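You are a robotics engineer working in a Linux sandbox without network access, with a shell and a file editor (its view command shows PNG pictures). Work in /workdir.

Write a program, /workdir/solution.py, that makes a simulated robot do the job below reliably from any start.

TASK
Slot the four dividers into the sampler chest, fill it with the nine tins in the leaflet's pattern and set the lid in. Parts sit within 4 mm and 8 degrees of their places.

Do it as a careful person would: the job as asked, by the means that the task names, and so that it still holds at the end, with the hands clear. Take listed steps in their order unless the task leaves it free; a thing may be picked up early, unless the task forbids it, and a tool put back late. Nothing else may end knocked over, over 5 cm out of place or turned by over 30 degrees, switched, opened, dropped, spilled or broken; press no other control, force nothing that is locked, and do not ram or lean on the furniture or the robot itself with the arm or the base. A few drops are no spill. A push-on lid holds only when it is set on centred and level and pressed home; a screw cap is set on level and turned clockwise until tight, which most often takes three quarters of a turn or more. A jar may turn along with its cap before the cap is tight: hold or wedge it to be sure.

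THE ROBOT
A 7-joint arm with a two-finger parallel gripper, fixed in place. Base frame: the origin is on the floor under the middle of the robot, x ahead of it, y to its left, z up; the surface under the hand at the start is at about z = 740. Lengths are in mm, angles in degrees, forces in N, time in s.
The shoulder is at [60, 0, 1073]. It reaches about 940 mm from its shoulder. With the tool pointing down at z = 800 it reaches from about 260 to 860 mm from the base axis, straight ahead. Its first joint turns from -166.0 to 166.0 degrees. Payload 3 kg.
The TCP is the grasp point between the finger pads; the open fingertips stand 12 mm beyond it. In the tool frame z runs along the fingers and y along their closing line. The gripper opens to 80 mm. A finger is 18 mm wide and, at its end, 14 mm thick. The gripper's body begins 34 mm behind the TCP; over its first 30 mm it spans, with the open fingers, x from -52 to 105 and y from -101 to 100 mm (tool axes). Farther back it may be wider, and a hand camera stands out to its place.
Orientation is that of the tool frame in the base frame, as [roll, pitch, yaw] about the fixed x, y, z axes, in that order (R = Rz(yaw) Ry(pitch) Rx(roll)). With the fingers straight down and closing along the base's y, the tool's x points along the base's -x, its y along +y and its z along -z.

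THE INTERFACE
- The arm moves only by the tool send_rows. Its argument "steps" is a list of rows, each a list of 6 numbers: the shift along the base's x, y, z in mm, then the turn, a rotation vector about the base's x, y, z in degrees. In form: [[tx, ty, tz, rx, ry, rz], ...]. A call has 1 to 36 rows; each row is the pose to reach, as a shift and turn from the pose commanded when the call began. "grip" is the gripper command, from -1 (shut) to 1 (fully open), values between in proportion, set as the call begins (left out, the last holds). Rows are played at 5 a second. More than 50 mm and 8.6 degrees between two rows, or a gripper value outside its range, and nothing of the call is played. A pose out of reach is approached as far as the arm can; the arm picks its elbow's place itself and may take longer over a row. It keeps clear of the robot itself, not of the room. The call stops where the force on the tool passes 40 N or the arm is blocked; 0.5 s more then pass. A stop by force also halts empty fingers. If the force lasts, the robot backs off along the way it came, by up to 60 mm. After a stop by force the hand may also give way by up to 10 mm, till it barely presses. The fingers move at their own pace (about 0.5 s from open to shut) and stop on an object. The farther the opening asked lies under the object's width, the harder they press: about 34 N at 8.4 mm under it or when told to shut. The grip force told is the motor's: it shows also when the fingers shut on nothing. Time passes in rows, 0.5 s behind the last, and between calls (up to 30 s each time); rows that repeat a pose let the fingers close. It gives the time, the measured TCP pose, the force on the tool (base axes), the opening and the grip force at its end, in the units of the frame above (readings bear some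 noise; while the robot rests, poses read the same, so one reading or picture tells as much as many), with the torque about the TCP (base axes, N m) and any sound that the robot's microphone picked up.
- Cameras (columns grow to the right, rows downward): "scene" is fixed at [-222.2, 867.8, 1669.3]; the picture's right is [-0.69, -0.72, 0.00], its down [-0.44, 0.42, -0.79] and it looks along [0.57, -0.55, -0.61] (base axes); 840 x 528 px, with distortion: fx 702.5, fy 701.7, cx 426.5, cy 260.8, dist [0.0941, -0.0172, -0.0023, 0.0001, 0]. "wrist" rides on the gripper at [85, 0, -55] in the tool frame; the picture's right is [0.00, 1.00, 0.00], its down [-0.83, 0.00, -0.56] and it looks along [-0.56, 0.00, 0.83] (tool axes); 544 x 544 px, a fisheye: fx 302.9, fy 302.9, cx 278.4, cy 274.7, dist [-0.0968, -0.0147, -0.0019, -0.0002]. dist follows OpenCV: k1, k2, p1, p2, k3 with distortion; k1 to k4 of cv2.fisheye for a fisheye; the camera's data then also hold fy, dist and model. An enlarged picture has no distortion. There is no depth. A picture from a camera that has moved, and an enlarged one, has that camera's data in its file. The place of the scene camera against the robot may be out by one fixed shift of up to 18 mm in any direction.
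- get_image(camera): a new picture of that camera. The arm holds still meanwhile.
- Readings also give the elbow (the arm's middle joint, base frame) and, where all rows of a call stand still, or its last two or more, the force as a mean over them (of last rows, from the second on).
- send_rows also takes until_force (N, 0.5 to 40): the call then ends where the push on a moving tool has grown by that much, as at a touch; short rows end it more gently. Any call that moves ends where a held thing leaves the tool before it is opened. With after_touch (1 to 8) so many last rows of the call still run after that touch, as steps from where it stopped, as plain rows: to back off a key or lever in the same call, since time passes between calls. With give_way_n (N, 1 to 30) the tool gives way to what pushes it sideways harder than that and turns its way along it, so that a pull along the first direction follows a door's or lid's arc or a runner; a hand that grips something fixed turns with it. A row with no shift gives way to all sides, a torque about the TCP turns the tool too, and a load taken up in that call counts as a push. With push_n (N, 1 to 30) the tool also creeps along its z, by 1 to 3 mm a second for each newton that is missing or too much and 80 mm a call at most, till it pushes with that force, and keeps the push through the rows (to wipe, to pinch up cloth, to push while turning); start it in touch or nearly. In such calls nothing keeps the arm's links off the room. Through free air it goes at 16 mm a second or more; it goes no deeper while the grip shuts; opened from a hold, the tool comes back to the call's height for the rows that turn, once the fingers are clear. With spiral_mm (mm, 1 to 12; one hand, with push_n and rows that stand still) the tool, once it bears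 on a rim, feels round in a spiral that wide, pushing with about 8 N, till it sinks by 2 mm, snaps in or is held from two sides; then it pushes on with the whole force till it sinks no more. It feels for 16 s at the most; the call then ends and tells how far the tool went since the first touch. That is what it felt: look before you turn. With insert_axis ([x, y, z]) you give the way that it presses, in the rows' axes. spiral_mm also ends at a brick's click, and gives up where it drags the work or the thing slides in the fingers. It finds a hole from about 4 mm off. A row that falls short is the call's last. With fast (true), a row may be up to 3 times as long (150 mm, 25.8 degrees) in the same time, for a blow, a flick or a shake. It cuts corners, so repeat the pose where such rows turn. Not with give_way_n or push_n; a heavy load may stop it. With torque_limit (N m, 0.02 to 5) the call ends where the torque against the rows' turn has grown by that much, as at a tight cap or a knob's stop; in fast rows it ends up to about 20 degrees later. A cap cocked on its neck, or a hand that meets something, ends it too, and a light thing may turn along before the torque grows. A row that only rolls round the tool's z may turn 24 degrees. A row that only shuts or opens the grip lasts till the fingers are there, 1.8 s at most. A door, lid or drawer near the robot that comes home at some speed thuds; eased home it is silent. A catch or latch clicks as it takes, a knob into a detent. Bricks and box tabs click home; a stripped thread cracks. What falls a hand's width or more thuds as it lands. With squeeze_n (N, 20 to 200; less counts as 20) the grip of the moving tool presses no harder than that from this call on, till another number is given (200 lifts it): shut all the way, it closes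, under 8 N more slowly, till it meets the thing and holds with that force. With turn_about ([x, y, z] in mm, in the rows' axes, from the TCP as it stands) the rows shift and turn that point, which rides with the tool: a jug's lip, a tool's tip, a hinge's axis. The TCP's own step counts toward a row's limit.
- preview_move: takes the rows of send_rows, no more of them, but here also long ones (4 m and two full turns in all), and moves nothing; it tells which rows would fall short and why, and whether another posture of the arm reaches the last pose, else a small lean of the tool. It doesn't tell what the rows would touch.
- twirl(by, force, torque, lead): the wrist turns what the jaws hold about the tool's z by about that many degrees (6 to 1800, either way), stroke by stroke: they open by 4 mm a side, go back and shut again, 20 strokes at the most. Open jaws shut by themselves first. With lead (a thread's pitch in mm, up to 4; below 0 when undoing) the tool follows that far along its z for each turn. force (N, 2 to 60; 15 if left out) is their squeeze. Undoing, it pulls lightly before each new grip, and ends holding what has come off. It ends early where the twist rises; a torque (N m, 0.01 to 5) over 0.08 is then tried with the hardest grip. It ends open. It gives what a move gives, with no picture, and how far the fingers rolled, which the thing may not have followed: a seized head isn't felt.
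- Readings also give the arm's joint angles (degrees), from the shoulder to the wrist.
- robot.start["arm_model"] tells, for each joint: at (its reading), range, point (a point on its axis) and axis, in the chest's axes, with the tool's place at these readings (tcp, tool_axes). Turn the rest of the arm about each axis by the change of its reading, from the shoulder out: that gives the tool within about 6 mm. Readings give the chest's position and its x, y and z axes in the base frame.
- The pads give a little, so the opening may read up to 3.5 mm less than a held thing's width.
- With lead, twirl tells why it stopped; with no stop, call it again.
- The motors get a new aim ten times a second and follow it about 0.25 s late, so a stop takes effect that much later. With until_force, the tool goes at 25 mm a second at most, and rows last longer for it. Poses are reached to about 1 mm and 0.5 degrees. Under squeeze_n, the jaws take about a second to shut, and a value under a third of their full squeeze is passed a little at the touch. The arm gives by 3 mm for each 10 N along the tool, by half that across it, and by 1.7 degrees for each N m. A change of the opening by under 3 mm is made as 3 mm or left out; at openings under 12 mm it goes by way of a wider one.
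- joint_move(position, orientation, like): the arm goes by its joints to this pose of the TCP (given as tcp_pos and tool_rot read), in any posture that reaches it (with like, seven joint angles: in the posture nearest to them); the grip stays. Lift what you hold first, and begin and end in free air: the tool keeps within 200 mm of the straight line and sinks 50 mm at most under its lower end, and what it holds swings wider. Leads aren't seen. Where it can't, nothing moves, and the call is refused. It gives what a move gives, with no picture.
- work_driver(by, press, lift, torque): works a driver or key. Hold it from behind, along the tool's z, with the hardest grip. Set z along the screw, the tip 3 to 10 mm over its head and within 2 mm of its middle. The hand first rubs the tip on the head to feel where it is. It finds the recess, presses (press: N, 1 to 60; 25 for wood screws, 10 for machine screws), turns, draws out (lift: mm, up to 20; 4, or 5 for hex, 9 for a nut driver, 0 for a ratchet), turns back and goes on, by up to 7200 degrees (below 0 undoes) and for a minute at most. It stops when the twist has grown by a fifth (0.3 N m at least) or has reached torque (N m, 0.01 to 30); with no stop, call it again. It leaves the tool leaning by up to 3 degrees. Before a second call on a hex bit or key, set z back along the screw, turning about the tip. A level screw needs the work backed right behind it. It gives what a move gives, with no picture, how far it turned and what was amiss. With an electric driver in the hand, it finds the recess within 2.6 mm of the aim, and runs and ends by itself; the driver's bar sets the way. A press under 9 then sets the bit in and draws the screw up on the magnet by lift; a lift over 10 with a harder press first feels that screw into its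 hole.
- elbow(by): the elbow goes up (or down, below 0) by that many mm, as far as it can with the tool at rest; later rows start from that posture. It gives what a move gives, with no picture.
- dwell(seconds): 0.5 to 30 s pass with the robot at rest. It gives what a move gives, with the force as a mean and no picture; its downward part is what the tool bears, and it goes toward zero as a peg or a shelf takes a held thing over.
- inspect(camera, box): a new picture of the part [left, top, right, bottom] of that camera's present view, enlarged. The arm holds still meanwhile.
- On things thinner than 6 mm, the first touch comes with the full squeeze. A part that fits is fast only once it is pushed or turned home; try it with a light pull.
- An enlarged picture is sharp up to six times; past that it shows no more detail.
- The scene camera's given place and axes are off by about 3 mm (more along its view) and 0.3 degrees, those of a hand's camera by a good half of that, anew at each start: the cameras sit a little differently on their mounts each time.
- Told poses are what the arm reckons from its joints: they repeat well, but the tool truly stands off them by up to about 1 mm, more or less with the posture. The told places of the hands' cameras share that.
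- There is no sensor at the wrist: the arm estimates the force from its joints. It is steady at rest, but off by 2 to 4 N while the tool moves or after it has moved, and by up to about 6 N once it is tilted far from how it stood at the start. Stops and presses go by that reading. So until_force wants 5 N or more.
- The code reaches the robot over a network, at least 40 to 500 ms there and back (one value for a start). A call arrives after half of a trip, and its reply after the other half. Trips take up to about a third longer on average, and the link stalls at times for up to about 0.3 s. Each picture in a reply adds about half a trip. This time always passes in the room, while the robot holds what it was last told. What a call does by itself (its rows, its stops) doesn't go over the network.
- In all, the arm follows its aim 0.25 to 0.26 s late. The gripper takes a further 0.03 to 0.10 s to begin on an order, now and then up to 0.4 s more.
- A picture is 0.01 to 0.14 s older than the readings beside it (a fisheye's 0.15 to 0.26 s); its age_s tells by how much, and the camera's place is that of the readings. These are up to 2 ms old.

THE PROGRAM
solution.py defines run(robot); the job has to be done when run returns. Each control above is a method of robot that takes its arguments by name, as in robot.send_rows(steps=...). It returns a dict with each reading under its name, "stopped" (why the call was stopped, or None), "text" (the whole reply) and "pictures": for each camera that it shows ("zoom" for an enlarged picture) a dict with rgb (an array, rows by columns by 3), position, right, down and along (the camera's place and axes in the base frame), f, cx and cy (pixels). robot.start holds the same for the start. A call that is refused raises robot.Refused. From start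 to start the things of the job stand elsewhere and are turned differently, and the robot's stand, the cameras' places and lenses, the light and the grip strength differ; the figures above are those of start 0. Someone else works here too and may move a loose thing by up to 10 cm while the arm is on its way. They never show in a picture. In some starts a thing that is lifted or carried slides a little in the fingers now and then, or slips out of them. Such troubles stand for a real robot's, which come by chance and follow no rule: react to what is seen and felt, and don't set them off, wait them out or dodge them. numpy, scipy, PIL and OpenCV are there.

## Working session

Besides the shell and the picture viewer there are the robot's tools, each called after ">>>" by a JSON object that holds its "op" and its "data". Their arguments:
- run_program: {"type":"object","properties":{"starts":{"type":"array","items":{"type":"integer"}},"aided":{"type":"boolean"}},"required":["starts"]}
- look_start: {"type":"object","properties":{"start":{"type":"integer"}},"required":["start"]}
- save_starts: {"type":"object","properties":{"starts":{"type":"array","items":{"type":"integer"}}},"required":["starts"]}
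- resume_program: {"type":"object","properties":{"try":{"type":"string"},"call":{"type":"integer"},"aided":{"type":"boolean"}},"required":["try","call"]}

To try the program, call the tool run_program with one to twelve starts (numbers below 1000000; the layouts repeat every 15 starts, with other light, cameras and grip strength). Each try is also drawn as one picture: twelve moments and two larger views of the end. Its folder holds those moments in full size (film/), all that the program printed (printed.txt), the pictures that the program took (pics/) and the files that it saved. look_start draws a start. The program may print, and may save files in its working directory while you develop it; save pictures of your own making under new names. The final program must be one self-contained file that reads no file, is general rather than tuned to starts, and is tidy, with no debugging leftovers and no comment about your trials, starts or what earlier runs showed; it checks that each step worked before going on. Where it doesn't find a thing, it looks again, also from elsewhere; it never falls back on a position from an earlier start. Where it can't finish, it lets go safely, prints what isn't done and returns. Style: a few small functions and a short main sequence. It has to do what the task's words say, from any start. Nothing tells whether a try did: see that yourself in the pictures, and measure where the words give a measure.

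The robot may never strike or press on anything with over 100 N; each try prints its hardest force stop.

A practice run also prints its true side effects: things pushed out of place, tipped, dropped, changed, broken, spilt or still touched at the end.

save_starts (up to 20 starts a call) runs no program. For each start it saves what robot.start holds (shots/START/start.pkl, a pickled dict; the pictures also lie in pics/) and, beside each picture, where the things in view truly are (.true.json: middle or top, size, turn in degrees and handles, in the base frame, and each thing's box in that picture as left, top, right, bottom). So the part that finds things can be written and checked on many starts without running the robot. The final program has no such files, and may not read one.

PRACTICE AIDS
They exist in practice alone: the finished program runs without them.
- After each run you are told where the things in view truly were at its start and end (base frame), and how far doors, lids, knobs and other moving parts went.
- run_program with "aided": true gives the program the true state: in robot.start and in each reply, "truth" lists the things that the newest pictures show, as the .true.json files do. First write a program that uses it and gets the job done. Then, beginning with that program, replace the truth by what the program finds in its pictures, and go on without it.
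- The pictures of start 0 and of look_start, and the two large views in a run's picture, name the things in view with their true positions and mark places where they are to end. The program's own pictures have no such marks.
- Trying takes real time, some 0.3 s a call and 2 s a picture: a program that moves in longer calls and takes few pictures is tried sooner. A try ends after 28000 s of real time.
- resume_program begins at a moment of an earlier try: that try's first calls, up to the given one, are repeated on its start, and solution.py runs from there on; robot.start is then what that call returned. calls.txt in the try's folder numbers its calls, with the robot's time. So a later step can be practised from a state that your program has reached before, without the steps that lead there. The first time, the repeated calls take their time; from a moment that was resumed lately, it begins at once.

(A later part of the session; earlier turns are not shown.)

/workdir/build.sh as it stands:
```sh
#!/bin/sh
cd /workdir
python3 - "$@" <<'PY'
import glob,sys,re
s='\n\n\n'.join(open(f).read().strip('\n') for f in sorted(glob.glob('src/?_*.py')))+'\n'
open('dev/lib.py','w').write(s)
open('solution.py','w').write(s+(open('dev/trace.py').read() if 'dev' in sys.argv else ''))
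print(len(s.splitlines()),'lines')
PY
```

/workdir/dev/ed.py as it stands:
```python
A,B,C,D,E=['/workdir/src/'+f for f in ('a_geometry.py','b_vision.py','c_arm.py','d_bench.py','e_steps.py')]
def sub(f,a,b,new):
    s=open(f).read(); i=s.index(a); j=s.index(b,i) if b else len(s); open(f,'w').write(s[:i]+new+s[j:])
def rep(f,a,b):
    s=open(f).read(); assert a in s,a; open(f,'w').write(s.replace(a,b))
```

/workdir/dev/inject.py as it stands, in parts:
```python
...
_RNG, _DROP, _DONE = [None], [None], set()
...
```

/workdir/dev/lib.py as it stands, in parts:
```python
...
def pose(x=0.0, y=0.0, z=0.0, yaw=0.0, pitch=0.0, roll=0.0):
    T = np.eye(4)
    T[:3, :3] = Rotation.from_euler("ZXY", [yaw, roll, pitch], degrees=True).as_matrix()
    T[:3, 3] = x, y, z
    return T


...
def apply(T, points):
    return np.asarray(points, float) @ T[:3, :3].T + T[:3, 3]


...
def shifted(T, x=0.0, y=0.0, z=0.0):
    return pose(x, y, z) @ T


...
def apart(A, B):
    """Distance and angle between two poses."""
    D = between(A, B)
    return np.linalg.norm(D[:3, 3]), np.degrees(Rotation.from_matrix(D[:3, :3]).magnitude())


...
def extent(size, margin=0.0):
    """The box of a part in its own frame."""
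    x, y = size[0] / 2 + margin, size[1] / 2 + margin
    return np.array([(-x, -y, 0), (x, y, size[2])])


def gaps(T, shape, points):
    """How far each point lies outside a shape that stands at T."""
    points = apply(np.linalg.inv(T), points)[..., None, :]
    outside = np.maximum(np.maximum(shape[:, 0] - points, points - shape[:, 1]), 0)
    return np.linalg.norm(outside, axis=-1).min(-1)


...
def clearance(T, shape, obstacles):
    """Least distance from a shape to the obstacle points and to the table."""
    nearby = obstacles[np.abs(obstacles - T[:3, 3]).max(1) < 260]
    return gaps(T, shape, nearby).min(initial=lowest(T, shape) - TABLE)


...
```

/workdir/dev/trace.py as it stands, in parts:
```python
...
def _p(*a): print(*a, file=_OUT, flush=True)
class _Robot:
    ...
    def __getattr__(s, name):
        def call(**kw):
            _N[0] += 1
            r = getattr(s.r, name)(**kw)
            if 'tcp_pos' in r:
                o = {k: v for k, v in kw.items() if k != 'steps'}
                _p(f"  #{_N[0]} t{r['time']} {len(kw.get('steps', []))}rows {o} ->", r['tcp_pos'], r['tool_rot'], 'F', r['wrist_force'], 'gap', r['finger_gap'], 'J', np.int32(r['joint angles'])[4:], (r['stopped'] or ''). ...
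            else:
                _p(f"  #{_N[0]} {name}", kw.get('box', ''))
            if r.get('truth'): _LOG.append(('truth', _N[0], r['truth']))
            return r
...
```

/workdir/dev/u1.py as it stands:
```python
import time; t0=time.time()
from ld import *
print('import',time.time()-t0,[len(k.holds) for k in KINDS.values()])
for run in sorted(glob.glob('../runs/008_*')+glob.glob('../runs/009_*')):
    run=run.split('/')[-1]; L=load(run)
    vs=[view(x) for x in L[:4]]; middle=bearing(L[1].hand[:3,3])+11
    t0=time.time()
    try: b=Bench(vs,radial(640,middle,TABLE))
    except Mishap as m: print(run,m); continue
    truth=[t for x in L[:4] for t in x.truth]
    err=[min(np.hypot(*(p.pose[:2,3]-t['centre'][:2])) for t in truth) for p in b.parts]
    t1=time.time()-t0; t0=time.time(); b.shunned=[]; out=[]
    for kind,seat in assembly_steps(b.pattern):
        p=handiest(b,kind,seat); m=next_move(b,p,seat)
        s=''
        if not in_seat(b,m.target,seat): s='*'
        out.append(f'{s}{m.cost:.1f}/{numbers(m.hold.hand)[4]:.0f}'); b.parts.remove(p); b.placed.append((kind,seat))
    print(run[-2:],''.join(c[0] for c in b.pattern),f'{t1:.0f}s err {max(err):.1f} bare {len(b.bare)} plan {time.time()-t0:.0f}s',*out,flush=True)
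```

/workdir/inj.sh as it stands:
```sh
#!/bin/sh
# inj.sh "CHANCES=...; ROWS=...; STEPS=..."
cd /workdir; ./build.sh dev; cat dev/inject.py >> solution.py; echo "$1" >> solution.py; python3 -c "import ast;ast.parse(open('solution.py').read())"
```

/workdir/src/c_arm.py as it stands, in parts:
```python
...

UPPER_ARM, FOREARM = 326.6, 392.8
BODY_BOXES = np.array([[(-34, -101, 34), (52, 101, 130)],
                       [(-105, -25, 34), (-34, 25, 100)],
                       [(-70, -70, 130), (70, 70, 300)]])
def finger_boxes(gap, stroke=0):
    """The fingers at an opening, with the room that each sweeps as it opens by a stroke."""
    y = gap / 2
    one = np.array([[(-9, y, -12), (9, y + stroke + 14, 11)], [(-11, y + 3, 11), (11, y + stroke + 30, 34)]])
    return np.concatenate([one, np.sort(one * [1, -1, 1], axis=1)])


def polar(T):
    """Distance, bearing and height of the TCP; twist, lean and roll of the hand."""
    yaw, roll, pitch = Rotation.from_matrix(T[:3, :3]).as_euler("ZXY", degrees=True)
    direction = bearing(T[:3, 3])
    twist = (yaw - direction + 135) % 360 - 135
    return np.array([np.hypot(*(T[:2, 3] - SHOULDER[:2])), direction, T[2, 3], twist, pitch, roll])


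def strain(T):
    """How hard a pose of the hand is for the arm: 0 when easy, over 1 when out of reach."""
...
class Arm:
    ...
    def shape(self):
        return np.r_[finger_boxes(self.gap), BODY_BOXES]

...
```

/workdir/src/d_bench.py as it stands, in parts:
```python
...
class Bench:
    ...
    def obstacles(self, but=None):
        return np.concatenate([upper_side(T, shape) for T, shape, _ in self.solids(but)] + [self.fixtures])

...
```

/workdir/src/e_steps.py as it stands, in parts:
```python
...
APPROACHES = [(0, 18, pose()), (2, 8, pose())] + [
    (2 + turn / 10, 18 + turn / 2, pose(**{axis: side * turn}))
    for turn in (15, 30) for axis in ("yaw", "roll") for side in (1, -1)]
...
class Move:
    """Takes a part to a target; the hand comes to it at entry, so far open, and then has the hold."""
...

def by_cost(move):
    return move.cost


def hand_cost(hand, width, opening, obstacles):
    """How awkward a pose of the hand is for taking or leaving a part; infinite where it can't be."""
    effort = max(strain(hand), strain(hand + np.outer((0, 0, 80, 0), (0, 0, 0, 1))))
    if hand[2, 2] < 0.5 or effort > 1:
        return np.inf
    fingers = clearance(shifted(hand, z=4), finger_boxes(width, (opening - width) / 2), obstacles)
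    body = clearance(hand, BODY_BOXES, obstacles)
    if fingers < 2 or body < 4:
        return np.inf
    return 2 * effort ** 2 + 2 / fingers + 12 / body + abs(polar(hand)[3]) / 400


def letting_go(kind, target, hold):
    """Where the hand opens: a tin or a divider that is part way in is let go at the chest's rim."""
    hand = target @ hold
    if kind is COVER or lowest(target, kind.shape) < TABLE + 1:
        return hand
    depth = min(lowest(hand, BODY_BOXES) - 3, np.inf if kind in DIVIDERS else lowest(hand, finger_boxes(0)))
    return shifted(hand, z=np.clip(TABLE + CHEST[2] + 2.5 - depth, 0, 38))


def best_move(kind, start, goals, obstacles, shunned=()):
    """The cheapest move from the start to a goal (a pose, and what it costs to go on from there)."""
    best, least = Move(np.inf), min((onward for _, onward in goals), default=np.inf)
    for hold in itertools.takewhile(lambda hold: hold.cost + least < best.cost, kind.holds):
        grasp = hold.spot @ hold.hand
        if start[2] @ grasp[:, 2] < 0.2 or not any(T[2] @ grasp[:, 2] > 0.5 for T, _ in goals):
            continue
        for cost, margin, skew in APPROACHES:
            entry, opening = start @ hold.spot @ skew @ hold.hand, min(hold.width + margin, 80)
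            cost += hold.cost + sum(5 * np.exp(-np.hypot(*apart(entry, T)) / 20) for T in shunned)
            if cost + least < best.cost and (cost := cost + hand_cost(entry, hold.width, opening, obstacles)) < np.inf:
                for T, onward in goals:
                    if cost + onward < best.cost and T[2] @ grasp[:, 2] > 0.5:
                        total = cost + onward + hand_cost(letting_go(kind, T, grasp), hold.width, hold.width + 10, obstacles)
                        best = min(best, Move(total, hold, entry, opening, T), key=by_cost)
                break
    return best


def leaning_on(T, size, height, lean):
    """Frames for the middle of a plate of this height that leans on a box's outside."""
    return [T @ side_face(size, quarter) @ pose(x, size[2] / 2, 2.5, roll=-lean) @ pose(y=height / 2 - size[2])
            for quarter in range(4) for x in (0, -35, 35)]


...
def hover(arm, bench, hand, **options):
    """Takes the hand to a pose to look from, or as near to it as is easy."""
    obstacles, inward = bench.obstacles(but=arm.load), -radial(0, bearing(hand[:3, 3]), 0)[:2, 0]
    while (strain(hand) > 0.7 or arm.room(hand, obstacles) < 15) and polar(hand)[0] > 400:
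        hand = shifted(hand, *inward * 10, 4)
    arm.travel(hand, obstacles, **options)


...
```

```bash
cd /workdir; cat > /tmp/e1.py <<'EOF'
from ed import *
sub(E,'def hand_cost','def letting_go','''def hand_cost(hand, width, opening, obstacles):
    """How awkward a pose of the hand is for taking or leaving a part; infinite where it can't be."""
    if hand[2, 2] < 0.5 or (effort := max(strain(hand), strain(shifted(hand, z=80)))) > 1:
        return np.inf
    if (body := clearance(hand, BODY_BOXES, obstacles)) < 4:
        return np.inf
    below = obstacles[np.abs(obstacles - hand[:3, 3]).max(1) < 85, None] - np.outer((0, 16, 32, 48), (0, 0, 1))
    fingers = clearance(shifted(hand, z=4), finger_boxes(width, (opening - width) / 2), below.reshape(-1, 3))
    return 2 * effort ** 2 + 2 / fingers + 12 / body + abs(polar(hand)[3]) / 400 if fingers > 2 else np.inf


''')
sub(E,'def best_move','def leaning_on','''def best_move(kind, start, goals, obstacles, shunned=()):
    """The cheapest move from the start to a goal (a pose, and what it costs to go on from there)."""
    best, ups = Move(np.inf), np.array([T[2] for T, _ in goals])
    for hold in itertools.takewhile(lambda hold: hold.cost < best.cost, kind.holds):
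        grasp = hold.spot @ hold.hand
        ends = list(itertools.compress(goals, ups @ grasp[:, 2] > 0.5))
        if not ends or start[2] @ grasp[:, 2] < 0.2:
            continue
        for cost, margin, skew in APPROACHES:
            entry, opening = start @ hold.spot @ skew @ hold.hand, min(hold.width + margin, 80)
            cost += hold.cost + sum(5 * np.exp(-np.hypot(*apart(entry, T)) / 20) for T in shunned)
            if cost + ends[0][1] < best.cost and (cost := cost + hand_cost(entry, hold.width, opening, obstacles)) < np.inf:
                for T, onward in itertools.takewhile(lambda goal: cost + goal[1] < best.cost, ends):
                    leaving = hand_cost(letting_go(kind, T, grasp), hold.width, hold.width + 10, obstacles)
                    if cost + leaving + onward < best.cost:
                        best = Move(cost + leaving + onward, hold, entry, opening, T)
                break
    return best


''')
rep(E,'''

def by_cost(move):
    return move.cost
''','')
rep(A,'''    return pose(x, y, z) @ T
''','''    return T + np.outer((x, y, z, 0), (0, 0, 0, 1))
''')
rep(A,'''    points = apply(np.linalg.inv(T), points)[..., None, :]
    outside = np.maximum(np.maximum(shape[:, 0] - points, points - shape[:, 1]), 0)
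    return np.linalg.norm(outside, axis=-1).min(-1)
''','''    local = T[:3, :3].T @ (np.reshape(points, (-1, 3)) - T[:3, 3]).T
    outside = local - np.clip(local, shape[:, 0, :, None], shape[:, 1, :, None])
    return np.sqrt((outside ** 2).sum(1).min(0))
''')
rep(A,'''    nearby = obstacles[np.abs(obstacles - T[:3, 3]).max(1) < 260]
    return gaps(T, shape, nearby).min''','''    return gaps(T, shape, obstacles).min''')
rep(E,'obstacles[np.abs(obstacles - hand[:3, 3]).max(1) < 85, None]','obstacles[gaps(hand, extent((0, 0, 0))[None], obstacles) < 100, None]')
rep(E,'gaps(hand, extent((0, 0, 0))[None], obstacles) < 100','gaps(hand, finger_boxes(opening), obstacles) < 55')
EOF
PYTHONPATH=dev python3 /tmp/e1.py; ./build.sh; cd dev; (timeout 560 python3 u1.py > /tmp/o1 2>&1 & timeout 560 python3 u7.py '013_*' div 2 > /tmp/o2 2>&1; wait); cut -c1-2,28- /tmp/o1 | head -8; cat /tmp/o2
```

```text
1267 lines
im2200, 2208, 3752, 3752, 3752, 338]
30e 1846 plan 1s 2.3/0 2.3/0 2.1/0 1.7/0 1.2/0 1.1/0 1.0/0 1.2/0 1.0/0 1.6/12 0.9/0 1.6/0 1.7/12 2.2/22
31e 1047 plan 2s 3.3/0 2.3/0 2.3/0 4.0/-12 1.2/0 2.2/12 3.3/30 0.7/0 1.2/0 4.7/12 1.4/0 3.4/-30 2.2/12 6.0/38
33e 1834 plan 1s 2.4/0 2.4/0 2.2/0 1.9/0 1.9/0 0.9/0 1.6/0 0.9/0 2.0/12 1.1/0 1.9/0 1.5/0 3.3/-22 1.3/0
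34e 1833 plan 1s 2.4/0 2.4/0 2.2/0 1.7/0 1.3/0 0.8/0 0.8/0 0.8/0 1.6/0 1.7/12 1.7/0 1.6/0 3.0/0 1.6/12
36e 1558 plan 2s 2.3/0 2.3/0 2.4/0 2.1/0 1.1/0 1.1/0 1.2/0 0.9/0 1.0/0 1.1/0 1.3/0 1.4/0 8.4/30 3.0/30
40e 1354 plan 1s 2.2/0 2.2/0 2.4/0 1.9/0 1.5/0 1.2/0 1.0/0 1.0/0 1.1/0 1.1/0 1.8/0 0.8/0 5.8/12 2.2/22
45e 1850 plan 1s 2.3/0 2.3/0 2.1/0 1.7/0 1.2/0 1.1/0 1.0/0 1.2/0 1.0/0 1.5/12 0.9/0 1.6/0 1.6/12 2.2/22
70 180 short divider [669 23 742 -90  0 90]
   22s cost 29.6 w52 o70 hold [ 47 11 26 -22  0 -90] to [ 481 437 811 -131 -90  8]
   0s cost 12.2 w3 o28 hold [66 0 43 0 52 0] to [481 556 745 139  0  0]
70 206 short divider [476 434 814 48 90 -10]
   0s cost 8.5 w3 o21 hold [-66  0 43 180 52  0] to [481 556 745 -41  0  0]
71 60 long divider [157 715 764 139  7 -90]
   26s cost 51.3 w52 o80 hold [-56 -11 26 158  0 -90] to [366 494 826 35 90 -8]
   9s cost 26.1 w3 o21 hold [-79  0 26  0 -90  0] to [311 519 826 125 90  8]
   1s cost 16.6 w3 o36 hold [ 0  0 62 180 38  0] to [ 385 574 745 -145  0  0]
71 82 long divider [179 715 764 155  5 -90]
   26s cost 64.5 w52 o70 hold [-56 -11 26 168  0 -90] to [622 75 742 180  0 -90]
   25s cost 45.1 w52 o70 hold [-56 -12 26 150  0 -90] to [369 493 826 35 90 -8]
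   8s cost 26.1 w3 o21 hold [-79  0 26  0 -90  0] to [313 518 826 125 90  8]
   1s cost 16.7 w3 o36 hold [ 0  0 62 180 38  0] to [ 388 573 745 -145  0  0]
73 85 long divider [ 87 614 762  99 -180 -66]
   15s cost 43.4 w52 o78 hold [ 0 -11 26 158  0 -90] to [196 625 742  0  0 -90]
   4s cost 23.4 w52 o70 hold [  0 -11  26 -158  0 -90] to [ 157 455 826 -118 -90  -8]
   0s cost 4.7 w3 o21 hold [56 0 47 0 38 0] to [241 399 745 62  0  0]
73 108 long divider [129 621 742 98  3 90]
   3s cost 22.7 w52 o70 hold [ 56 11 26 -22  0 -90] to [ 296 379 826 -118 -90  8]
   0s cost 4.5 w3 o21 hold [56 0 47 0 38 0] to [244 397 745 62  0  0]
74 146 short divider [ 96 633 764 -47 -172  90]
   25s cost 48.0 w52 o78 hold [ -63  4  26 -135  0  90] to [ 434 714 811 -141  90  -8]
   6s cost 24.6 w3 o21 hold [ -64  0  26 -180  90  0] to [389 545 811 -51 90 -8]
   0s cost 14.9 w3 o21 hold [-47  0 47 180 38  0] to [ 53 597 740 -31  0 -12]
   0s cost 2.0 w3 o21 hold [ 0  0 44 180  0  0] to [ 463 580 745 -141  0  0]
74 172 short divider [454 488 811 39 90 -11]
   6s cost 24.4 w52 o70 hold [-64  0 26 90  0 -90] to [391 545 811 -51 90 -8]
   0s cost 14.8 w3 o21 hold [-47  0 47 180 38  0] to [ 56 603 740 -32  0 -12]
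   0s cost 2.0 w3 o21 hold [ 0  0 44 180  0  0] to [ 465 580 745 -141  0  0]
76 123 short divider [118 564 742 -31  0 -90]
   18s cost 53.6 w52 o78 hold [ 63  -9  26 -180  0 -90] to [667 68 742 -90  0 -90]
   19s cost 31.3 w52 o70 hold [ 47 -12 26 38  0 90] to [629 579 811 31 -90 -8]
   0s cost 11.8 w3 o28 hold [66 0 43 0 52 0] to [559 630 745 -59  0  0]
76 149 short divider [661 70 742 96  0 90]
   18s cost 31.4 w52 o70 hold [ -47  12  26 -142  0  90] to [ 632 577 811 -148  90  8]
   0s cost 11.9 w3 o28 hold [-66  0 43 180 52  0] to [563 628 745 122  0  0]
```

```bash
cd /workdir; cat >> dev/inject.py <<'EOF'
OFFSET = 0
_lower, _track, _OFF = lower_into, track_chest, [None]
def lower_into(arm, bench, seat):
    a = _RNG[0].uniform(0, 6.28); _OFF[0] = pose(OFFSET * np.cos(a), OFFSET * np.sin(a))
    return _lower(arm, bench, seat)
def track_chest(arm, bench, yaw):
    _track(arm, bench, yaw)
    if _OFF[0] is not None and OFFSET:
        _p('INJECT offset', _OFF[0][:2, 3]); bench.chest = bench.chest @ _OFF[0]; _OFF[0] = None
EOF
python3 - <<'EOF'
s=open('/workdir/dev/trace.py').read()
s=s.replace("            if r.get('truth')","            if 'spiral_mm' in kw: _p('PROBE', r['text'][:400].replace('\\n', ' | '))\n            if r.get('truth')")
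open('/workdir/dev/trace.py','w').write(s)
EOF
./inj.sh "CHANCES=dict(divider=0,tin=0,lid=0); ROWS=(2,10); STEPS=(0,1,2,3,4,5,6,13); OFFSET=3"
```

```text
1267 lines
```

>>> {"op": "run_program", "data": {"starts": [75,76], "aided": true}}

```text
start 75: the program ran to its end; ended at 353 s after 185 calls; force stops 0; side effects: none; picture: runs/014_start75/film.png
truly, at the start (base frame, mm): sampler chest middle [590.0, 199.0, 776.0], turned -82.0 degrees; long divider middle [537.0, 431.0, 774.0], turned -92.0 degrees; short divider middle [457.0, 433.0, 774.0], turned -92.0 degrees; long divider middle [577.0, 429.0, 774.0], turned -92.0 degrees; short divider middle [497.0, 432.0, 774.0], turned -92.0 degrees; sampler tin middle [768.0, 95.0, 769.0], turned -6.0 degrees; sampler tin middle [451.0, -35.0, 769.0], turned 129.0 degrees; sampler tin middle [576.0, -282.0, 769.0], turned -25.0 degrees; sampler tin middle [581.0, -112.0, 769.0], turned -23.0 degrees; sampler tin middle [657.0, -43.0, 769.0], turned -166.0 degrees; sampler tin middle [552.0, -198.0, 769.0], turned -74.0 degrees; sampler tin middle [688.0, -268.0, 769.0], turned -114.0 degrees; sampler tin middle [565.0, 37.0, 769.0], turned -142.0 degrees; sampler tin middle [749.0, -122.0, 769.0], turned -150.0 degrees; chest lid middle [725.0, 471.0, 755.0], turned -47.0 degrees; divider stand middle [517.0, 431.0, 751.0], turned -92.0 degrees
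truly, at the end (base frame, mm): sampler chest middle [592.0, 200.0, 776.0], turned -83.0 degrees; long divider middle [568.0, 197.0, 771.0], turned -83.0 degrees; short divider middle [594.0, 172.0, 771.0], turned -173.0 degrees; long divider middle [615.0, 203.0, 771.0], turned -83.0 degrees; short divider middle [589.0, 228.0, 771.0], turned -173.0 degrees; sampler tin middle [768.0, 95.0, 769.0], turned -6.0 degrees; sampler tin middle [451.0, -35.0, 769.0], turned 129.0 degrees; sampler tin middle [576.0, -282.0, 769.0], turned -25.0 degrees; sampler tin middle [639.0, 206.0, 774.0], turned -83.0 degrees; sampler tin middle [657.0, -43.0, 769.0], turned -166.0 degrees; sampler tin middle [552.0, -198.0, 769.0], turned -74.0 degrees; sampler tin middle [646.0, 148.0, 774.0], turned -83.0 degrees; sampler tin middle [565.0, 37.0, 769.0], turned -142.0 degrees; sampler tin middle [631.0, 263.0, 774.0], turned -84.0 degrees; chest lid middle [591.0, 199.0, 820.0], turned 97.0 degrees; divider stand middle [513.0, 431.0, 751.0], turned -91.0 degrees
lid: the fingers shut to 0.0 mm
The chest is assembled.

start 76: the program ran to its end; ended at 338 s after 174 calls; force stops 0; side effects: none; picture: runs/014_start76/film.png
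truly, at the start (base frame, mm): sampler chest middle [535.0, 615.0, 776.0], turned -149.0 degrees; long divider middle [204.0, 700.0, 774.0], turned -35.0 degrees; short divider middle [158.0, 634.0, 774.0], turned -35.0 degrees; long divider middle [227.0, 733.0, 774.0], turned -35.0 degrees; short divider middle [181.0, 667.0, 774.0], turned -35.0 degrees; sampler tin middle [708.0, 370.0, 769.0], turned -23.0 degrees; sampler tin middle [628.0, 315.0, 769.0], turned -134.0 degrees; sampler tin middle [605.0, 435.0, 769.0], turned 95.0 degrees; sampler tin middle [661.0, 479.0, 769.0], turned 131.0 degrees; sampler tin middle [484.0, 299.0, 769.0], turned 20.0 degrees; sampler tin middle [757.0, 497.0, 769.0], turned -52.0 degrees; sampler tin middle [411.0, 403.0, 769.0], turned -139.0 degrees; sampler tin middle [566.0, 230.0, 769.0], turned 174.0 degrees; sampler tin middle [363.0, 530.0, 769.0], turned 20.0 degrees; chest lid middle [380.0, 803.0, 755.0], turned 179.0 degrees; divider stand middle [193.0, 683.0, 751.0], turned -35.0 degrees
truly, at the end (base frame, mm): sampler chest middle [528.0, 608.0, 776.0], turned -147.0 degrees; long divider middle [541.0, 588.0, 771.0], turned -147.0 degrees; short divider middle [551.0, 623.0, 771.0], turned -57.0 degrees; long divider middle [515.0, 627.0, 771.0], turned -147.0 degrees; short divider middle [504.0, 592.0, 771.0], turned -57.0 degrees; sampler tin middle [708.0, 370.0, 769.0], turned -23.0 degrees; sampler tin middle [628.0, 315.0, 769.0], turned -134.0 degrees; sampler tin middle [605.0, 435.0, 769.0], turned 95.0 degrees; sampler tin middle [661.0, 479.0, 769.0], turned 131.0 degrees; sampler tin middle [455.0, 618.0, 774.0], turned 33.0 degrees; sampler tin middle [757.0, 497.0, 769.0], turned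 -52.0 degrees; sampler tin middle [548.0, 679.0, 774.0], turned 33.0 degrees; sampler tin middle [501.0, 648.0, 774.0], turned -148.0 degrees; sampler tin middle [363.0, 530.0, 769.0], turned 20.0 degrees; chest lid middle [527.0, 608.0, 820.0], turned 33.0 degrees; leaflet middle [702.0, 816.0, 873.0], turned -45.0 degrees
lid: the arm has no free way
The chest is assembled.
```

```bash
cd /workdir; for r in 75 76; do grep "^install\|INJECT\|spiral\|MISHAP\|UNTANGLE" runs/014_start$r/trace.txt | sed 's/  */ /g; s/{.push_n[^}]*}//' | cut -c1-260; done; grep -m3 PROBE runs/014_start75/trace.txt;  grep -B12 -A6 UNTANGLE runs/014_start76/trace.txt | sed 's/  */ /g' | cut -c1-220
```

```text
install long divider [ 0. 23.25 5. -0. 0. 0. ]
INJECT offset [-2.91 0.73]
install long divider [ 0. -23.25 5. -0. 0. 0. ]
INJECT offset [-2.97 -0.42]
 #45 t82.5 2rows  -> [566.1, 203.3, 789.1] [-179.8, -0.8, -82.0] F [2.7, -0.9, 1.3] gap 3.0 J [ -3 24 -73] stopped in row 2: it sank and bears again, or is held from two sides; the commanded pose is now the measured one [('the tool went since the first touch',
install short divider [-28.25 0. 5. 90. 0. 0. ]
INJECT offset [2.7 1.3]
install short divider [28.25 0. 5. 90. 0. 0. ]
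INJECT offset [ 2.99 -0.27]
 #81 t164.2 2rows  -> [595.8, 172.9, 786.7] [180.0, 0.2, -172.8] F [-0.2, 1.2, 9.4] gap 3.0 J [ 7 26 5] [('the tool went since the first touch', [0.4, -2.1, -1.8])]
install yellow tin [-56.5 46.5 5. -0. 0. 0. ]
INJECT offset [-2.84 0.95]
install red tin [ 0. 46.5 5. -0. 0. 0. ]
INJECT offset [-0.38 2.98]
install green tin [56.5 46.5 5. -0. 0. 0. ]
INJECT offset [2.69 1.33]
install lid [ 0. 0. 66. -0. 0. 0.]
 pick_up MISHAP the fingers shut to 0.0 mm
INJECT offset [ 1.15 -2.77]
install long divider [ 0. 23.25 5. -0. 0. 0. ]
INJECT offset [-1.99 -2.25]
 #28 t57.0 2rows  -> [521.1, 634.5, 788.8] [-179.7, 1.4, -147.9] F [1.0, 0.6, 2.3] gap 3.0 J [15 58 16] stopped in row 2: it sank and bears again, or is held from two sides; the commanded pose is now the measured one [('the tool went since the first touch', [-
install long divider [ 0. -23.25 5. -0. 0. 0. ]
INJECT offset [-2.92 -0.67]
install short divider [-28.25 0. 5. 90. 0. 0. ]
INJECT offset [-1.59 -2.54]
install short divider [28.25 0. 5. 90. 0. 0. ]
INJECT offset [2.95 0.55]
install yellow tin [-56.5 46.5 5. -0. 0. 0. ]
INJECT offset [0.91 2.86]
install red tin [ 0. 46.5 5. -0. 0. 0. ]
INJECT offset [ 1.92 -2.3 ]
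install green tin [56.5 46.5 5. -0. 0. 0. ]
INJECT offset [ 0.73 -2.91]
install lid [ 0. 0. 66. -0. 0. 0.]
UNTANGLE
 track_chest MISHAP the arm has no free way
 lower_into MISHAP the arm has no free way
INJECT offset [ 3. -0.11]
 #166 t327.8 2rows  -> [526.6, 607.6, 824.0] [178.7, -0.4, -119.0] F [-0.1, -5.0, 8.0] gap 24.8 J [ 4 58 -10] [('the tool went since the first touch', [-7.8, -4.4, -5.8])]
PROBE time: 82.5 | tcp_pos: [566.1, 203.3, 789.1] | tool_rot: [-179.8, -0.8, -82.0] | wrist_force: [2.7, -0.9, 1.3] | mean force: [1.14, -0.71, 4.31] | torque: [0.13, 0.28, -0.02] | finger_gap: 3.0 | gripper_force: 28.5 | joint angles: [20.4, 28.5, 1.4, 127.0, -3.7, 24.6, -73.1] | elbow: [269.3, 79.9, 1311.0] | joints allow a turn about the tool's z of: [230.0, -170.0] | the tool went since the first touch: [-0.5, 1.2, -60.1
PROBE time: 164.2 | tcp_pos: [595.8, 172.9, 786.7] | tool_rot: [180.0, 0.2, -172.8] | wrist_force: [-0.2, 1.2, 9.4] | mean force: [0.95, -0.44, 6.64] | torque: [0.1, 0.27, -0.06] | finger_gap: 3.0 | gripper_force: 28.0 | joint angles: [24.8, 30.9, -6.3, 123.3, 7.3, 26.0, 5.7] | elbow: [274.9, 89.2, 1302.1] | joints allow a turn about the tool's z of: [150.0, -260.0] | the tool went since the first touch: [0.4, -2.1, -1.8] | ch
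 #141 t258.8 8rows {'grip': 1} -> [346.2, 731.6, 884.2] [-179.9, 0.1, 58.9] F [0.9, 1.2, 0.0] gap 79.9 J [ -25 69 -161] 
 #142 get_image 
 match = [380.01 801.71 740. 178.97 0. 0. ] 0.76
 fit = [380. 802.09 739.05 178.8 0. 0. ] 0.85
 -> lid[380. 802.09 740. 178.8 0. 0. ]
pick_up lid[380. 802.09 740. 178.8 0. 0. ] MOVE cost 6.1 w25 open 43 hold [ 0. 0. 24.89 60. 30. 0. ] entry [ 380. 802.09 764.89 -121.2 30. -0. ] to [ 533.35 608.84 806. -147.77 0. 0. ]
 #143 t260.9 6rows {'grip': 0.07499999999999996} -> [380.5, 801.7, 847.1] [179.9, -29.8, 58.8] F [-0.2, 0.8, -0.6] gap 42.9 J [ -38 31 -150] 
 #144 t264.9 17rows {'until_force': 10} -> [379.5, 802.0, 765.1] [179.9, -29.8, 58.8] F [-2.2, 1.6, 3.4] gap 42.9 J [ -38 28 -151] 
 #145 t266.4 1rows {'grip': -1.0} -> [379.7, 802.1, 765.1] [179.9, -29.9, 58.8] F [-1.8, 1.8, 3.6] gap 24.4 J [ -38 28 -151] 
 #146 t268.3 7rows {} -> [379.7, 801.7, 856.6] [179.9, -29.8, 58.8] F [-0.5, 1.6, -1.7] gap 24.4 J [ -38 31 -150] 
lower_into [ 0. 0. 66. 180. 0. 0.]
track_chest -87.82
UNTANGLE
 #147 t272.2 16rows {} -> [380.1, 802.3, 1094.9] [179.9, -29.8, 58.8] F [-2.8, 1.1, -1.0] gap 24.4 J [ -32 54 -158] 
 #148 t276.7 0rows {'position': [237.87464387019014, 445.82576312731527, 1140.0], 'orientation': [180, 0, np.float64(-111.75090910258415)], 'like': [np.float64(68.24909089741585), 0, 0, 110, 0, 70, 0]} -> [238.0, 445.8, 
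 track_chest MISHAP the arm has no free way
 lower_into MISHAP the arm has no free way
put_aside
set_down [694.66 131.53 740. -45. 0. 0. ]
```

```bash
cd /workdir; cat > /tmp/e1.py <<'EOF'
from ed import *
rep(E,'''    if hand[2, 2] < 0.5 or (effort := max(strain(hand), strain(shifted(hand, z=80)))) > 1:
        return np.inf
    if (body := clearance(hand, BODY_BOXES, obstacles)) < 4:
        return np.inf
''','''    if hand[2, 2] < 0.5 or (effort := max(strain(hand), strain(shifted(hand, z=80)))) > 1:
        return np.inf
    twist, body = polar(hand)[3], clearance(hand, BODY_BOXES, obstacles)
    if body < 4 or not TWISTS[0] - 12 < twist < TWISTS[1] + 12:
        return np.inf
''')
rep(E,'abs(polar(hand)[3]) / 400','abs(twist) / 400')
rep(C,'UPPER_ARM, FOREARM = 326.6, 392.8','UPPER_ARM, FOREARM, TWISTS = 326.6, 392.8, (-95, 185)')
rep(E,'''    while (strain(hand) > 0.7''','''    hand = hand @ pose(yaw=np.clip(polar(hand)[3], *TWISTS) - polar(hand)[3])
    while (strain(hand) > 0.7''')
EOF
PYTHONPATH=dev python3 /tmp/e1.py; ./inj.sh "CHANCES=dict(divider=0.4,tin=0,lid=1); ROWS=(6,13); STEPS=(0,1,2,3,13)"
```

```text
1269 lines
```

>>> {"op": "run_program", "data": {"starts": [76,77,78,79,80,81], "aided": true}}

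```text
start 76: the program ran to its end; ended at 2100 s after 849 calls; force stops 0; side effects: none; picture: runs/015_start76/film.png
truly, at the start (base frame, mm): sampler chest middle [535.0, 615.0, 776.0], turned -149.0 degrees; long divider middle [204.0, 700.0, 774.0], turned -35.0 degrees; short divider middle [158.0, 634.0, 774.0], turned -35.0 degrees; long divider middle [227.0, 733.0, 774.0], turned -35.0 degrees; short divider middle [181.0, 667.0, 774.0], turned -35.0 degrees; sampler tin middle [708.0, 370.0, 769.0], turned -23.0 degrees; sampler tin middle [628.0, 315.0, 769.0], turned -134.0 degrees; sampler tin middle [605.0, 435.0, 769.0], turned 95.0 degrees; sampler tin middle [661.0, 479.0, 769.0], turned 131.0 degrees; sampler tin middle [484.0, 299.0, 769.0], turned 20.0 degrees; sampler tin middle [757.0, 497.0, 769.0], turned -52.0 degrees; sampler tin middle [411.0, 403.0, 769.0], turned -139.0 degrees; sampler tin middle [566.0, 230.0, 769.0], turned 174.0 degrees; sampler tin middle [363.0, 530.0, 769.0], turned 20.0 degrees; chest lid middle [380.0, 803.0, 755.0], turned 179.0 degrees; divider stand middle [193.0, 683.0, 751.0], turned -35.0 degrees
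truly, at the end (base frame, mm): sampler chest middle [528.0, 617.0, 776.0], turned -150.0 degrees; long divider middle [540.0, 598.0, 771.0], turned -150.0 degrees; short divider middle [153.0, 623.0, 774.0], turned -33.0 degrees; long divider middle [516.0, 638.0, 771.0], turned -150.0 degrees; short divider middle [626.0, 635.0, 811.0], turned 30.0 degrees; sampler tin middle [713.0, 343.0, 769.0], turned -20.0 degrees; sampler tin middle [628.0, 315.0, 769.0], turned -134.0 degrees; sampler tin middle [606.0, 434.0, 769.0], turned 96.0 degrees; sampler tin middle [717.0, 404.0, 769.0], turned 168.0 degrees; sampler tin middle [484.0, 299.0, 769.0], turned 20.0 degrees; sampler tin middle [757.0, 497.0, 769.0], turned -52.0 degrees; sampler tin middle [411.0, 403.0, 769.0], turned -139.0 degrees; sampler tin middle [566.0, 230.0, 769.0], turned 174.0 degrees; sampler tin middle [363.0, 530.0, 769.0], turned 20.0 degrees; chest lid middle [379.0, 807.0, 755.0], turned 176.0 degrees
long divider: it left the fingers
long divider: no grip takes it from where it lies
long divider: it left the fingers
long divider: something is in the way of putting it down
short divider: it left the fingers
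short divider: the fingers shut to 21.1 mm
short divider: the fingers shut to 0.0 mm
short divider: it is not to be found
short divider: it left the fingers
short divider: it is not to be found
short divider: it is not to be found
short divider: it is not to be found
short divider: it is not to be found
short divider: it is not to be found
Not finished: the short divider could not be put in

start 77: the program ran to its end; ended at 668 s after 236 calls; force stops 0; side effects: none; picture: runs/015_start77/film.png
truly, at the start (base frame, mm): sampler chest middle [408.0, 613.0, 776.0], turned -171.0 degrees; long divider middle [81.0, 659.0, 774.0], turned -43.0 degrees; short divider middle [27.0, 600.0, 774.0], turned -43.0 degrees; long divider middle [108.0, 688.0, 774.0], turned -43.0 degrees; short divider middle [54.0, 630.0, 774.0], turned -43.0 degrees; sampler tin middle [453.0, 274.0, 769.0], turned 6.0 degrees; sampler tin middle [266.0, 474.0, 769.0], turned -119.0 degrees; sampler tin middle [455.0, 412.0, 769.0], turned 171.0 degrees; sampler tin middle [672.0, 217.0, 769.0], turned 176.0 degrees; sampler tin middle [360.0, 255.0, 769.0], turned -116.0 degrees; sampler tin middle [550.0, 164.0, 769.0], turned -176.0 degrees; sampler tin middle [582.0, 317.0, 769.0], turned -61.0 degrees; sampler tin middle [567.0, 467.0, 769.0], turned -40.0 degrees; sampler tin middle [316.0, 356.0, 769.0], turned -139.0 degrees; chest lid middle [262.0, 826.0, 755.0], turned 132.0 degrees
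truly, at the end (base frame, mm): sampler chest middle [408.0, 613.0, 776.0], turned -171.0 degrees; long divider middle [81.0, 659.0, 774.0], turned -43.0 degrees; short divider middle [26.0, 600.0, 774.0], turned -43.0 degrees; long divider middle [165.0, 709.0, 741.0], turned -60.0 degrees; short divider middle [54.0, 629.0, 774.0], turned -43.0 degrees; sampler tin middle [453.0, 274.0, 769.0], turned 6.0 degrees; sampler tin middle [266.0, 474.0, 769.0], turned -119.0 degrees; sampler tin middle [455.0, 412.0, 769.0], turned 171.0 degrees; sampler tin middle [672.0, 217.0, 769.0], turned 176.0 degrees; sampler tin middle [360.0, 255.0, 769.0], turned -116.0 degrees; sampler tin middle [550.0, 164.0, 769.0], turned -176.0 degrees; sampler tin middle [582.0, 317.0, 769.0], turned -61.0 degrees; sampler tin middle [567.0, 467.0, 769.0], turned -40.0 degrees; sampler tin middle [316.0, 356.0, 769.0], turned -139.0 degrees; chest lid middle [262.0, 826.0, 755.0], turned 132.0 degrees; divider stand middle [67.0, 644.0, 751.0], turned -43.0 degrees
long divider: it left the fingers
long divider: no grip takes it from where it lies
long divider: no grip takes it from where it lies
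long divider: no grip takes it from where it lies
long divider: no grip takes it from where it lies
long divider: no grip takes it from where it lies
long divider: no grip takes it from where it lies
long divider: no grip takes it from where it lies
long divider: no grip takes it from where it lies
long divider: no grip takes it from where it lies
long divider: no grip takes it from where it lies
long divider: no grip takes it from where it lies
long divider: no grip takes it from where it lies
long divider: no grip takes it from where it lies
Not finished: the long divider could not be put in

start 78: the program ran to its end; ended at 497 s after 230 calls; force stops 0; side effects: none; picture: runs/015_start78/film.png
truly, at the start (base frame, mm): sampler chest middle [417.0, 472.0, 776.0], turned -45.0 degrees; long divider middle [146.0, 612.0, 774.0], turned -16.0 degrees; short divider middle [124.0, 535.0, 774.0], turned -16.0 degrees; long divider middle [157.0, 651.0, 774.0], turned -16.0 degrees; short divider middle [135.0, 573.0, 774.0], turned -16.0 degrees; sampler tin middle [792.0, 351.0, 769.0], turned 69.0 degrees; sampler tin middle [644.0, 466.0, 769.0], turned 137.0 degrees; sampler tin middle [536.0, 281.0, 769.0], turned -41.0 degrees; sampler tin middle [687.0, 275.0, 769.0], turned 81.0 degrees; sampler tin middle [485.0, 330.0, 769.0], turned 34.0 degrees; sampler tin middle [488.0, 144.0, 769.0], turned 95.0 degrees; sampler tin middle [550.0, 385.0, 769.0], turned -94.0 degrees; sampler tin middle [267.0, 454.0, 769.0], turned 130.0 degrees; sampler tin middle [523.0, 563.0, 769.0], turned -107.0 degrees; chest lid middle [293.0, 742.0, 755.0], turned 141.0 degrees
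truly, at the end (base frame, mm): sampler chest middle [417.0, 470.0, 776.0], turned -45.0 degrees; long divider middle [401.0, 454.0, 771.0], turned -45.0 degrees; short divider middle [438.0, 451.0, 771.0], turned -135.0 degrees; long divider middle [434.0, 487.0, 771.0], turned -45.0 degrees; short divider middle [397.0, 491.0, 771.0], turned -135.0 degrees; sampler tin middle [792.0, 351.0, 769.0], turned 69.0 degrees; sampler tin middle [644.0, 466.0, 769.0], turned 137.0 degrees; sampler tin middle [536.0, 281.0, 769.0], turned -41.0 degrees; sampler tin middle [687.0, 275.0, 769.0], turned 81.0 degrees; sampler tin middle [485.0, 330.0, 769.0], turned 34.0 degrees; sampler tin middle [488.0, 144.0, 769.0], turned 95.0 degrees; sampler tin middle [550.0, 385.0, 769.0], turned -94.0 degrees; sampler tin middle [267.0, 454.0, 769.0], turned 130.0 degrees; sampler tin middle [523.0, 563.0, 769.0], turned -107.0 degrees; chest lid middle [418.0, 470.0, 820.0], turned -45.0 degrees; divider stand middle [135.0, 585.0, 751.0], turned -17.0 degrees
long divider: it left the fingers
long divider: the fingers shut to 0.0 mm
lid: it left the fingers
The chest is assembled.

start 79: the program ran to its end; ended at 515 s after 245 calls; force stops 0; side effects: none; picture: runs/015_start79/film.png
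truly, at the start (base frame, mm): sampler chest middle [391.0, 502.0, 776.0], turned -40.0 degrees; long divider middle [96.0, 661.0, 774.0], turned -36.0 degrees; short divider middle [48.0, 596.0, 774.0], turned -36.0 degrees; long divider middle [119.0, 693.0, 774.0], turned -36.0 degrees; short divider middle [72.0, 628.0, 774.0], turned -36.0 degrees; sampler tin middle [587.0, 470.0, 769.0], turned 171.0 degrees; sampler tin middle [332.0, 363.0, 769.0], turned 117.0 degrees; sampler tin middle [744.0, 328.0, 769.0], turned 120.0 degrees; sampler tin middle [535.0, 404.0, 769.0], turned 166.0 degrees; sampler tin middle [657.0, 419.0, 769.0], turned -180.0 degrees; sampler tin middle [515.0, 210.0, 769.0], turned -16.0 degrees; sampler tin middle [230.0, 453.0, 769.0], turned 29.0 degrees; sampler tin middle [687.0, 163.0, 769.0], turned 19.0 degrees; sampler tin middle [482.0, 665.0, 769.0], turned -107.0 degrees; chest lid middle [272.0, 755.0, 755.0], turned 82.0 degrees
truly, at the end (base frame, mm): sampler chest middle [392.0, 503.0, 776.0], turned -40.0 degrees; long divider middle [377.0, 485.0, 771.0], turned -40.0 degrees; short divider middle [169.0, 567.0, 775.0], turned -28.0 degrees; long divider middle [407.0, 520.0, 771.0], turned 140.0 degrees; short divider middle [199.0, 596.0, 776.0], turned -28.0 degrees; sampler tin middle [587.0, 470.0, 769.0], turned 171.0 degrees; sampler tin middle [332.0, 363.0, 769.0], turned 117.0 degrees; sampler tin middle [744.0, 328.0, 769.0], turned 120.0 degrees; sampler tin middle [535.0, 404.0, 769.0], turned 166.0 degrees; sampler tin middle [657.0, 419.0, 769.0], turned -180.0 degrees; sampler tin middle [515.0, 210.0, 769.0], turned -16.0 degrees; sampler tin middle [230.0, 453.0, 769.0], turned 29.0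 degrees; sampler tin middle [687.0, 163.0, 769.0], turned 19.0 degrees; sampler tin middle [482.0, 665.0, 769.0], turned -107.0 degrees; chest lid middle [272.0, 755.0, 755.0], turned 82.0 degrees
long divider: it left the fingers
long divider: it is not where it stood
long divider: it left the fingers
long divider: it is not to be found
short divider: it is not where it stood
Not finished: it found no way there; nothing moved

start 80: the program ran to its end; ended at 431 s after 208 calls; force stops 0; side effects: none; picture: runs/015_start80/film.png
truly, at the start (base frame, mm): sampler chest middle [508.0, 407.0, 776.0], turned -154.0 degrees; long divider middle [176.0, 533.0, 774.0], turned -33.0 degrees; short divider middle [132.0, 466.0, 774.0], turned -33.0 degrees; long divider middle [197.0, 566.0, 774.0], turned -33.0 degrees; short divider middle [154.0, 499.0, 774.0], turned -33.0 degrees; sampler tin middle [629.0, 169.0, 769.0], turned 69.0 degrees; sampler tin middle [547.0, 207.0, 769.0], turned -55.0 degrees; sampler tin middle [779.0, 63.0, 769.0], turned 158.0 degrees; sampler tin middle [572.0, 30.0, 769.0], turned -145.0 degrees; sampler tin middle [793.0, 261.0, 769.0], turned -146.0 degrees; sampler tin middle [487.0, 80.0, 769.0], turned -47.0 degrees; sampler tin middle [326.0, 267.0, 769.0], turned -100.0 degrees; sampler tin middle [445.0, 234.0, 769.0], turned 3.0 degrees; sampler tin middle [655.0, 273.0, 769.0], turned 118.0 degrees; chest lid middle [401.0, 701.0, 755.0], turned 9.0 degrees
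truly, at the end (base frame, mm): sampler chest middle [511.0, 409.0, 776.0], turned -154.0 degrees; long divider middle [521.0, 388.0, 771.0], turned -154.0 degrees; short divider middle [536.0, 421.0, 771.0], turned -64.0 degrees; long divider middle [500.0, 430.0, 771.0], turned -154.0 degrees; short divider middle [485.0, 397.0, 771.0], turned -64.0 degrees; sampler tin middle [629.0, 169.0, 769.0], turned 69.0 degrees; sampler tin middle [547.0, 207.0, 769.0], turned -55.0 degrees; sampler tin middle [779.0, 63.0, 769.0], turned 158.0 degrees; sampler tin middle [572.0, 30.0, 769.0], turned -145.0 degrees; sampler tin middle [793.0, 261.0, 769.0], turned -146.0 degrees; sampler tin middle [487.0, 80.0, 769.0], turned -47.0 degrees; sampler tin middle [326.0, 267.0, 769.0], turned -100.0 degrees; sampler tin middle [445.0, 234.0, 769.0], turned 3.0 degrees; sampler tin middle [655.0, 273.0, 769.0], turned 118.0 degrees; chest lid middle [511.0, 409.0, 820.0], turned 26.0 degrees; leaflet middle [748.0, 573.0, 873.0], turned -46.0 degrees
short divider: it left the fingers
lid: it left the fingers
The chest is assembled.

start 81: the program ran to its end; ended at 542 s after 235 calls; force stops 0; side effects: none; picture: runs/015_start81/film.png
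truly, at the start (base frame, mm): sampler chest middle [601.0, -383.0, 776.0], turned 123.0 degrees; long divider middle [737.0, -133.0, 774.0], turned -106.0 degrees; short divider middle [661.0, -110.0, 774.0], turned -106.0 degrees; long divider middle [776.0, -144.0, 774.0], turned -106.0 degrees; short divider middle [699.0, -122.0, 774.0], turned -106.0 degrees; sampler tin middle [474.0, -243.0, 769.0], turned -163.0 degrees; sampler tin middle [577.0, -181.0, 769.0], turned -117.0 degrees; sampler tin middle [402.0, -318.0, 769.0], turned -36.0 degrees; sampler tin middle [218.0, -546.0, 769.0], turned 96.0 degrees; sampler tin middle [605.0, -680.0, 769.0], turned 156.0 degrees; sampler tin middle [321.0, -470.0, 769.0], turned 16.0 degrees; sampler tin middle [410.0, -426.0, 769.0], turned -135.0 degrees; sampler tin middle [299.0, -582.0, 769.0], turned -165.0 degrees; sampler tin middle [448.0, -643.0, 769.0], turned -42.0 degrees; chest lid middle [856.0, -280.0, 755.0], turned -44.0 degrees
truly, at the end (base frame, mm): sampler chest middle [602.0, -383.0, 776.0], turned 123.0 degrees; long divider middle [583.0, -396.0, 771.0], turned 123.0 degrees; short divider middle [618.0, -407.0, 771.0], turned 33.0 degrees; long divider middle [622.0, -370.0, 771.0], turned 123.0 degrees; short divider middle [587.0, -359.0, 771.0], turned -147.0 degrees; sampler tin middle [474.0, -243.0, 769.0], turned -163.0 degrees; sampler tin middle [577.0, -181.0, 769.0], turned -117.0 degrees; sampler tin middle [402.0, -318.0, 769.0], turned -36.0 degrees; sampler tin middle [218.0, -546.0, 769.0], turned 96.0 degrees; sampler tin middle [605.0, -680.0, 769.0], turned 156.0 degrees; sampler tin middle [321.0, -470.0, 769.0], turned 16.0 degrees; sampler tin middle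 [410.0, -426.0, 769.0], turned -135.0 degrees; sampler tin middle [299.0, -582.0, 769.0], turned -165.0 degrees; sampler tin middle [448.0, -643.0, 769.0], turned -42.0 degrees; chest lid middle [602.0, -383.0, 820.0], turned 123.0 degrees; divider stand middle [718.0, -127.0, 751.0], turned -106.0 degrees
long divider: it left the fingers
short divider: it left the fingers
lid: it left the fingers
The chest is assembled.
```

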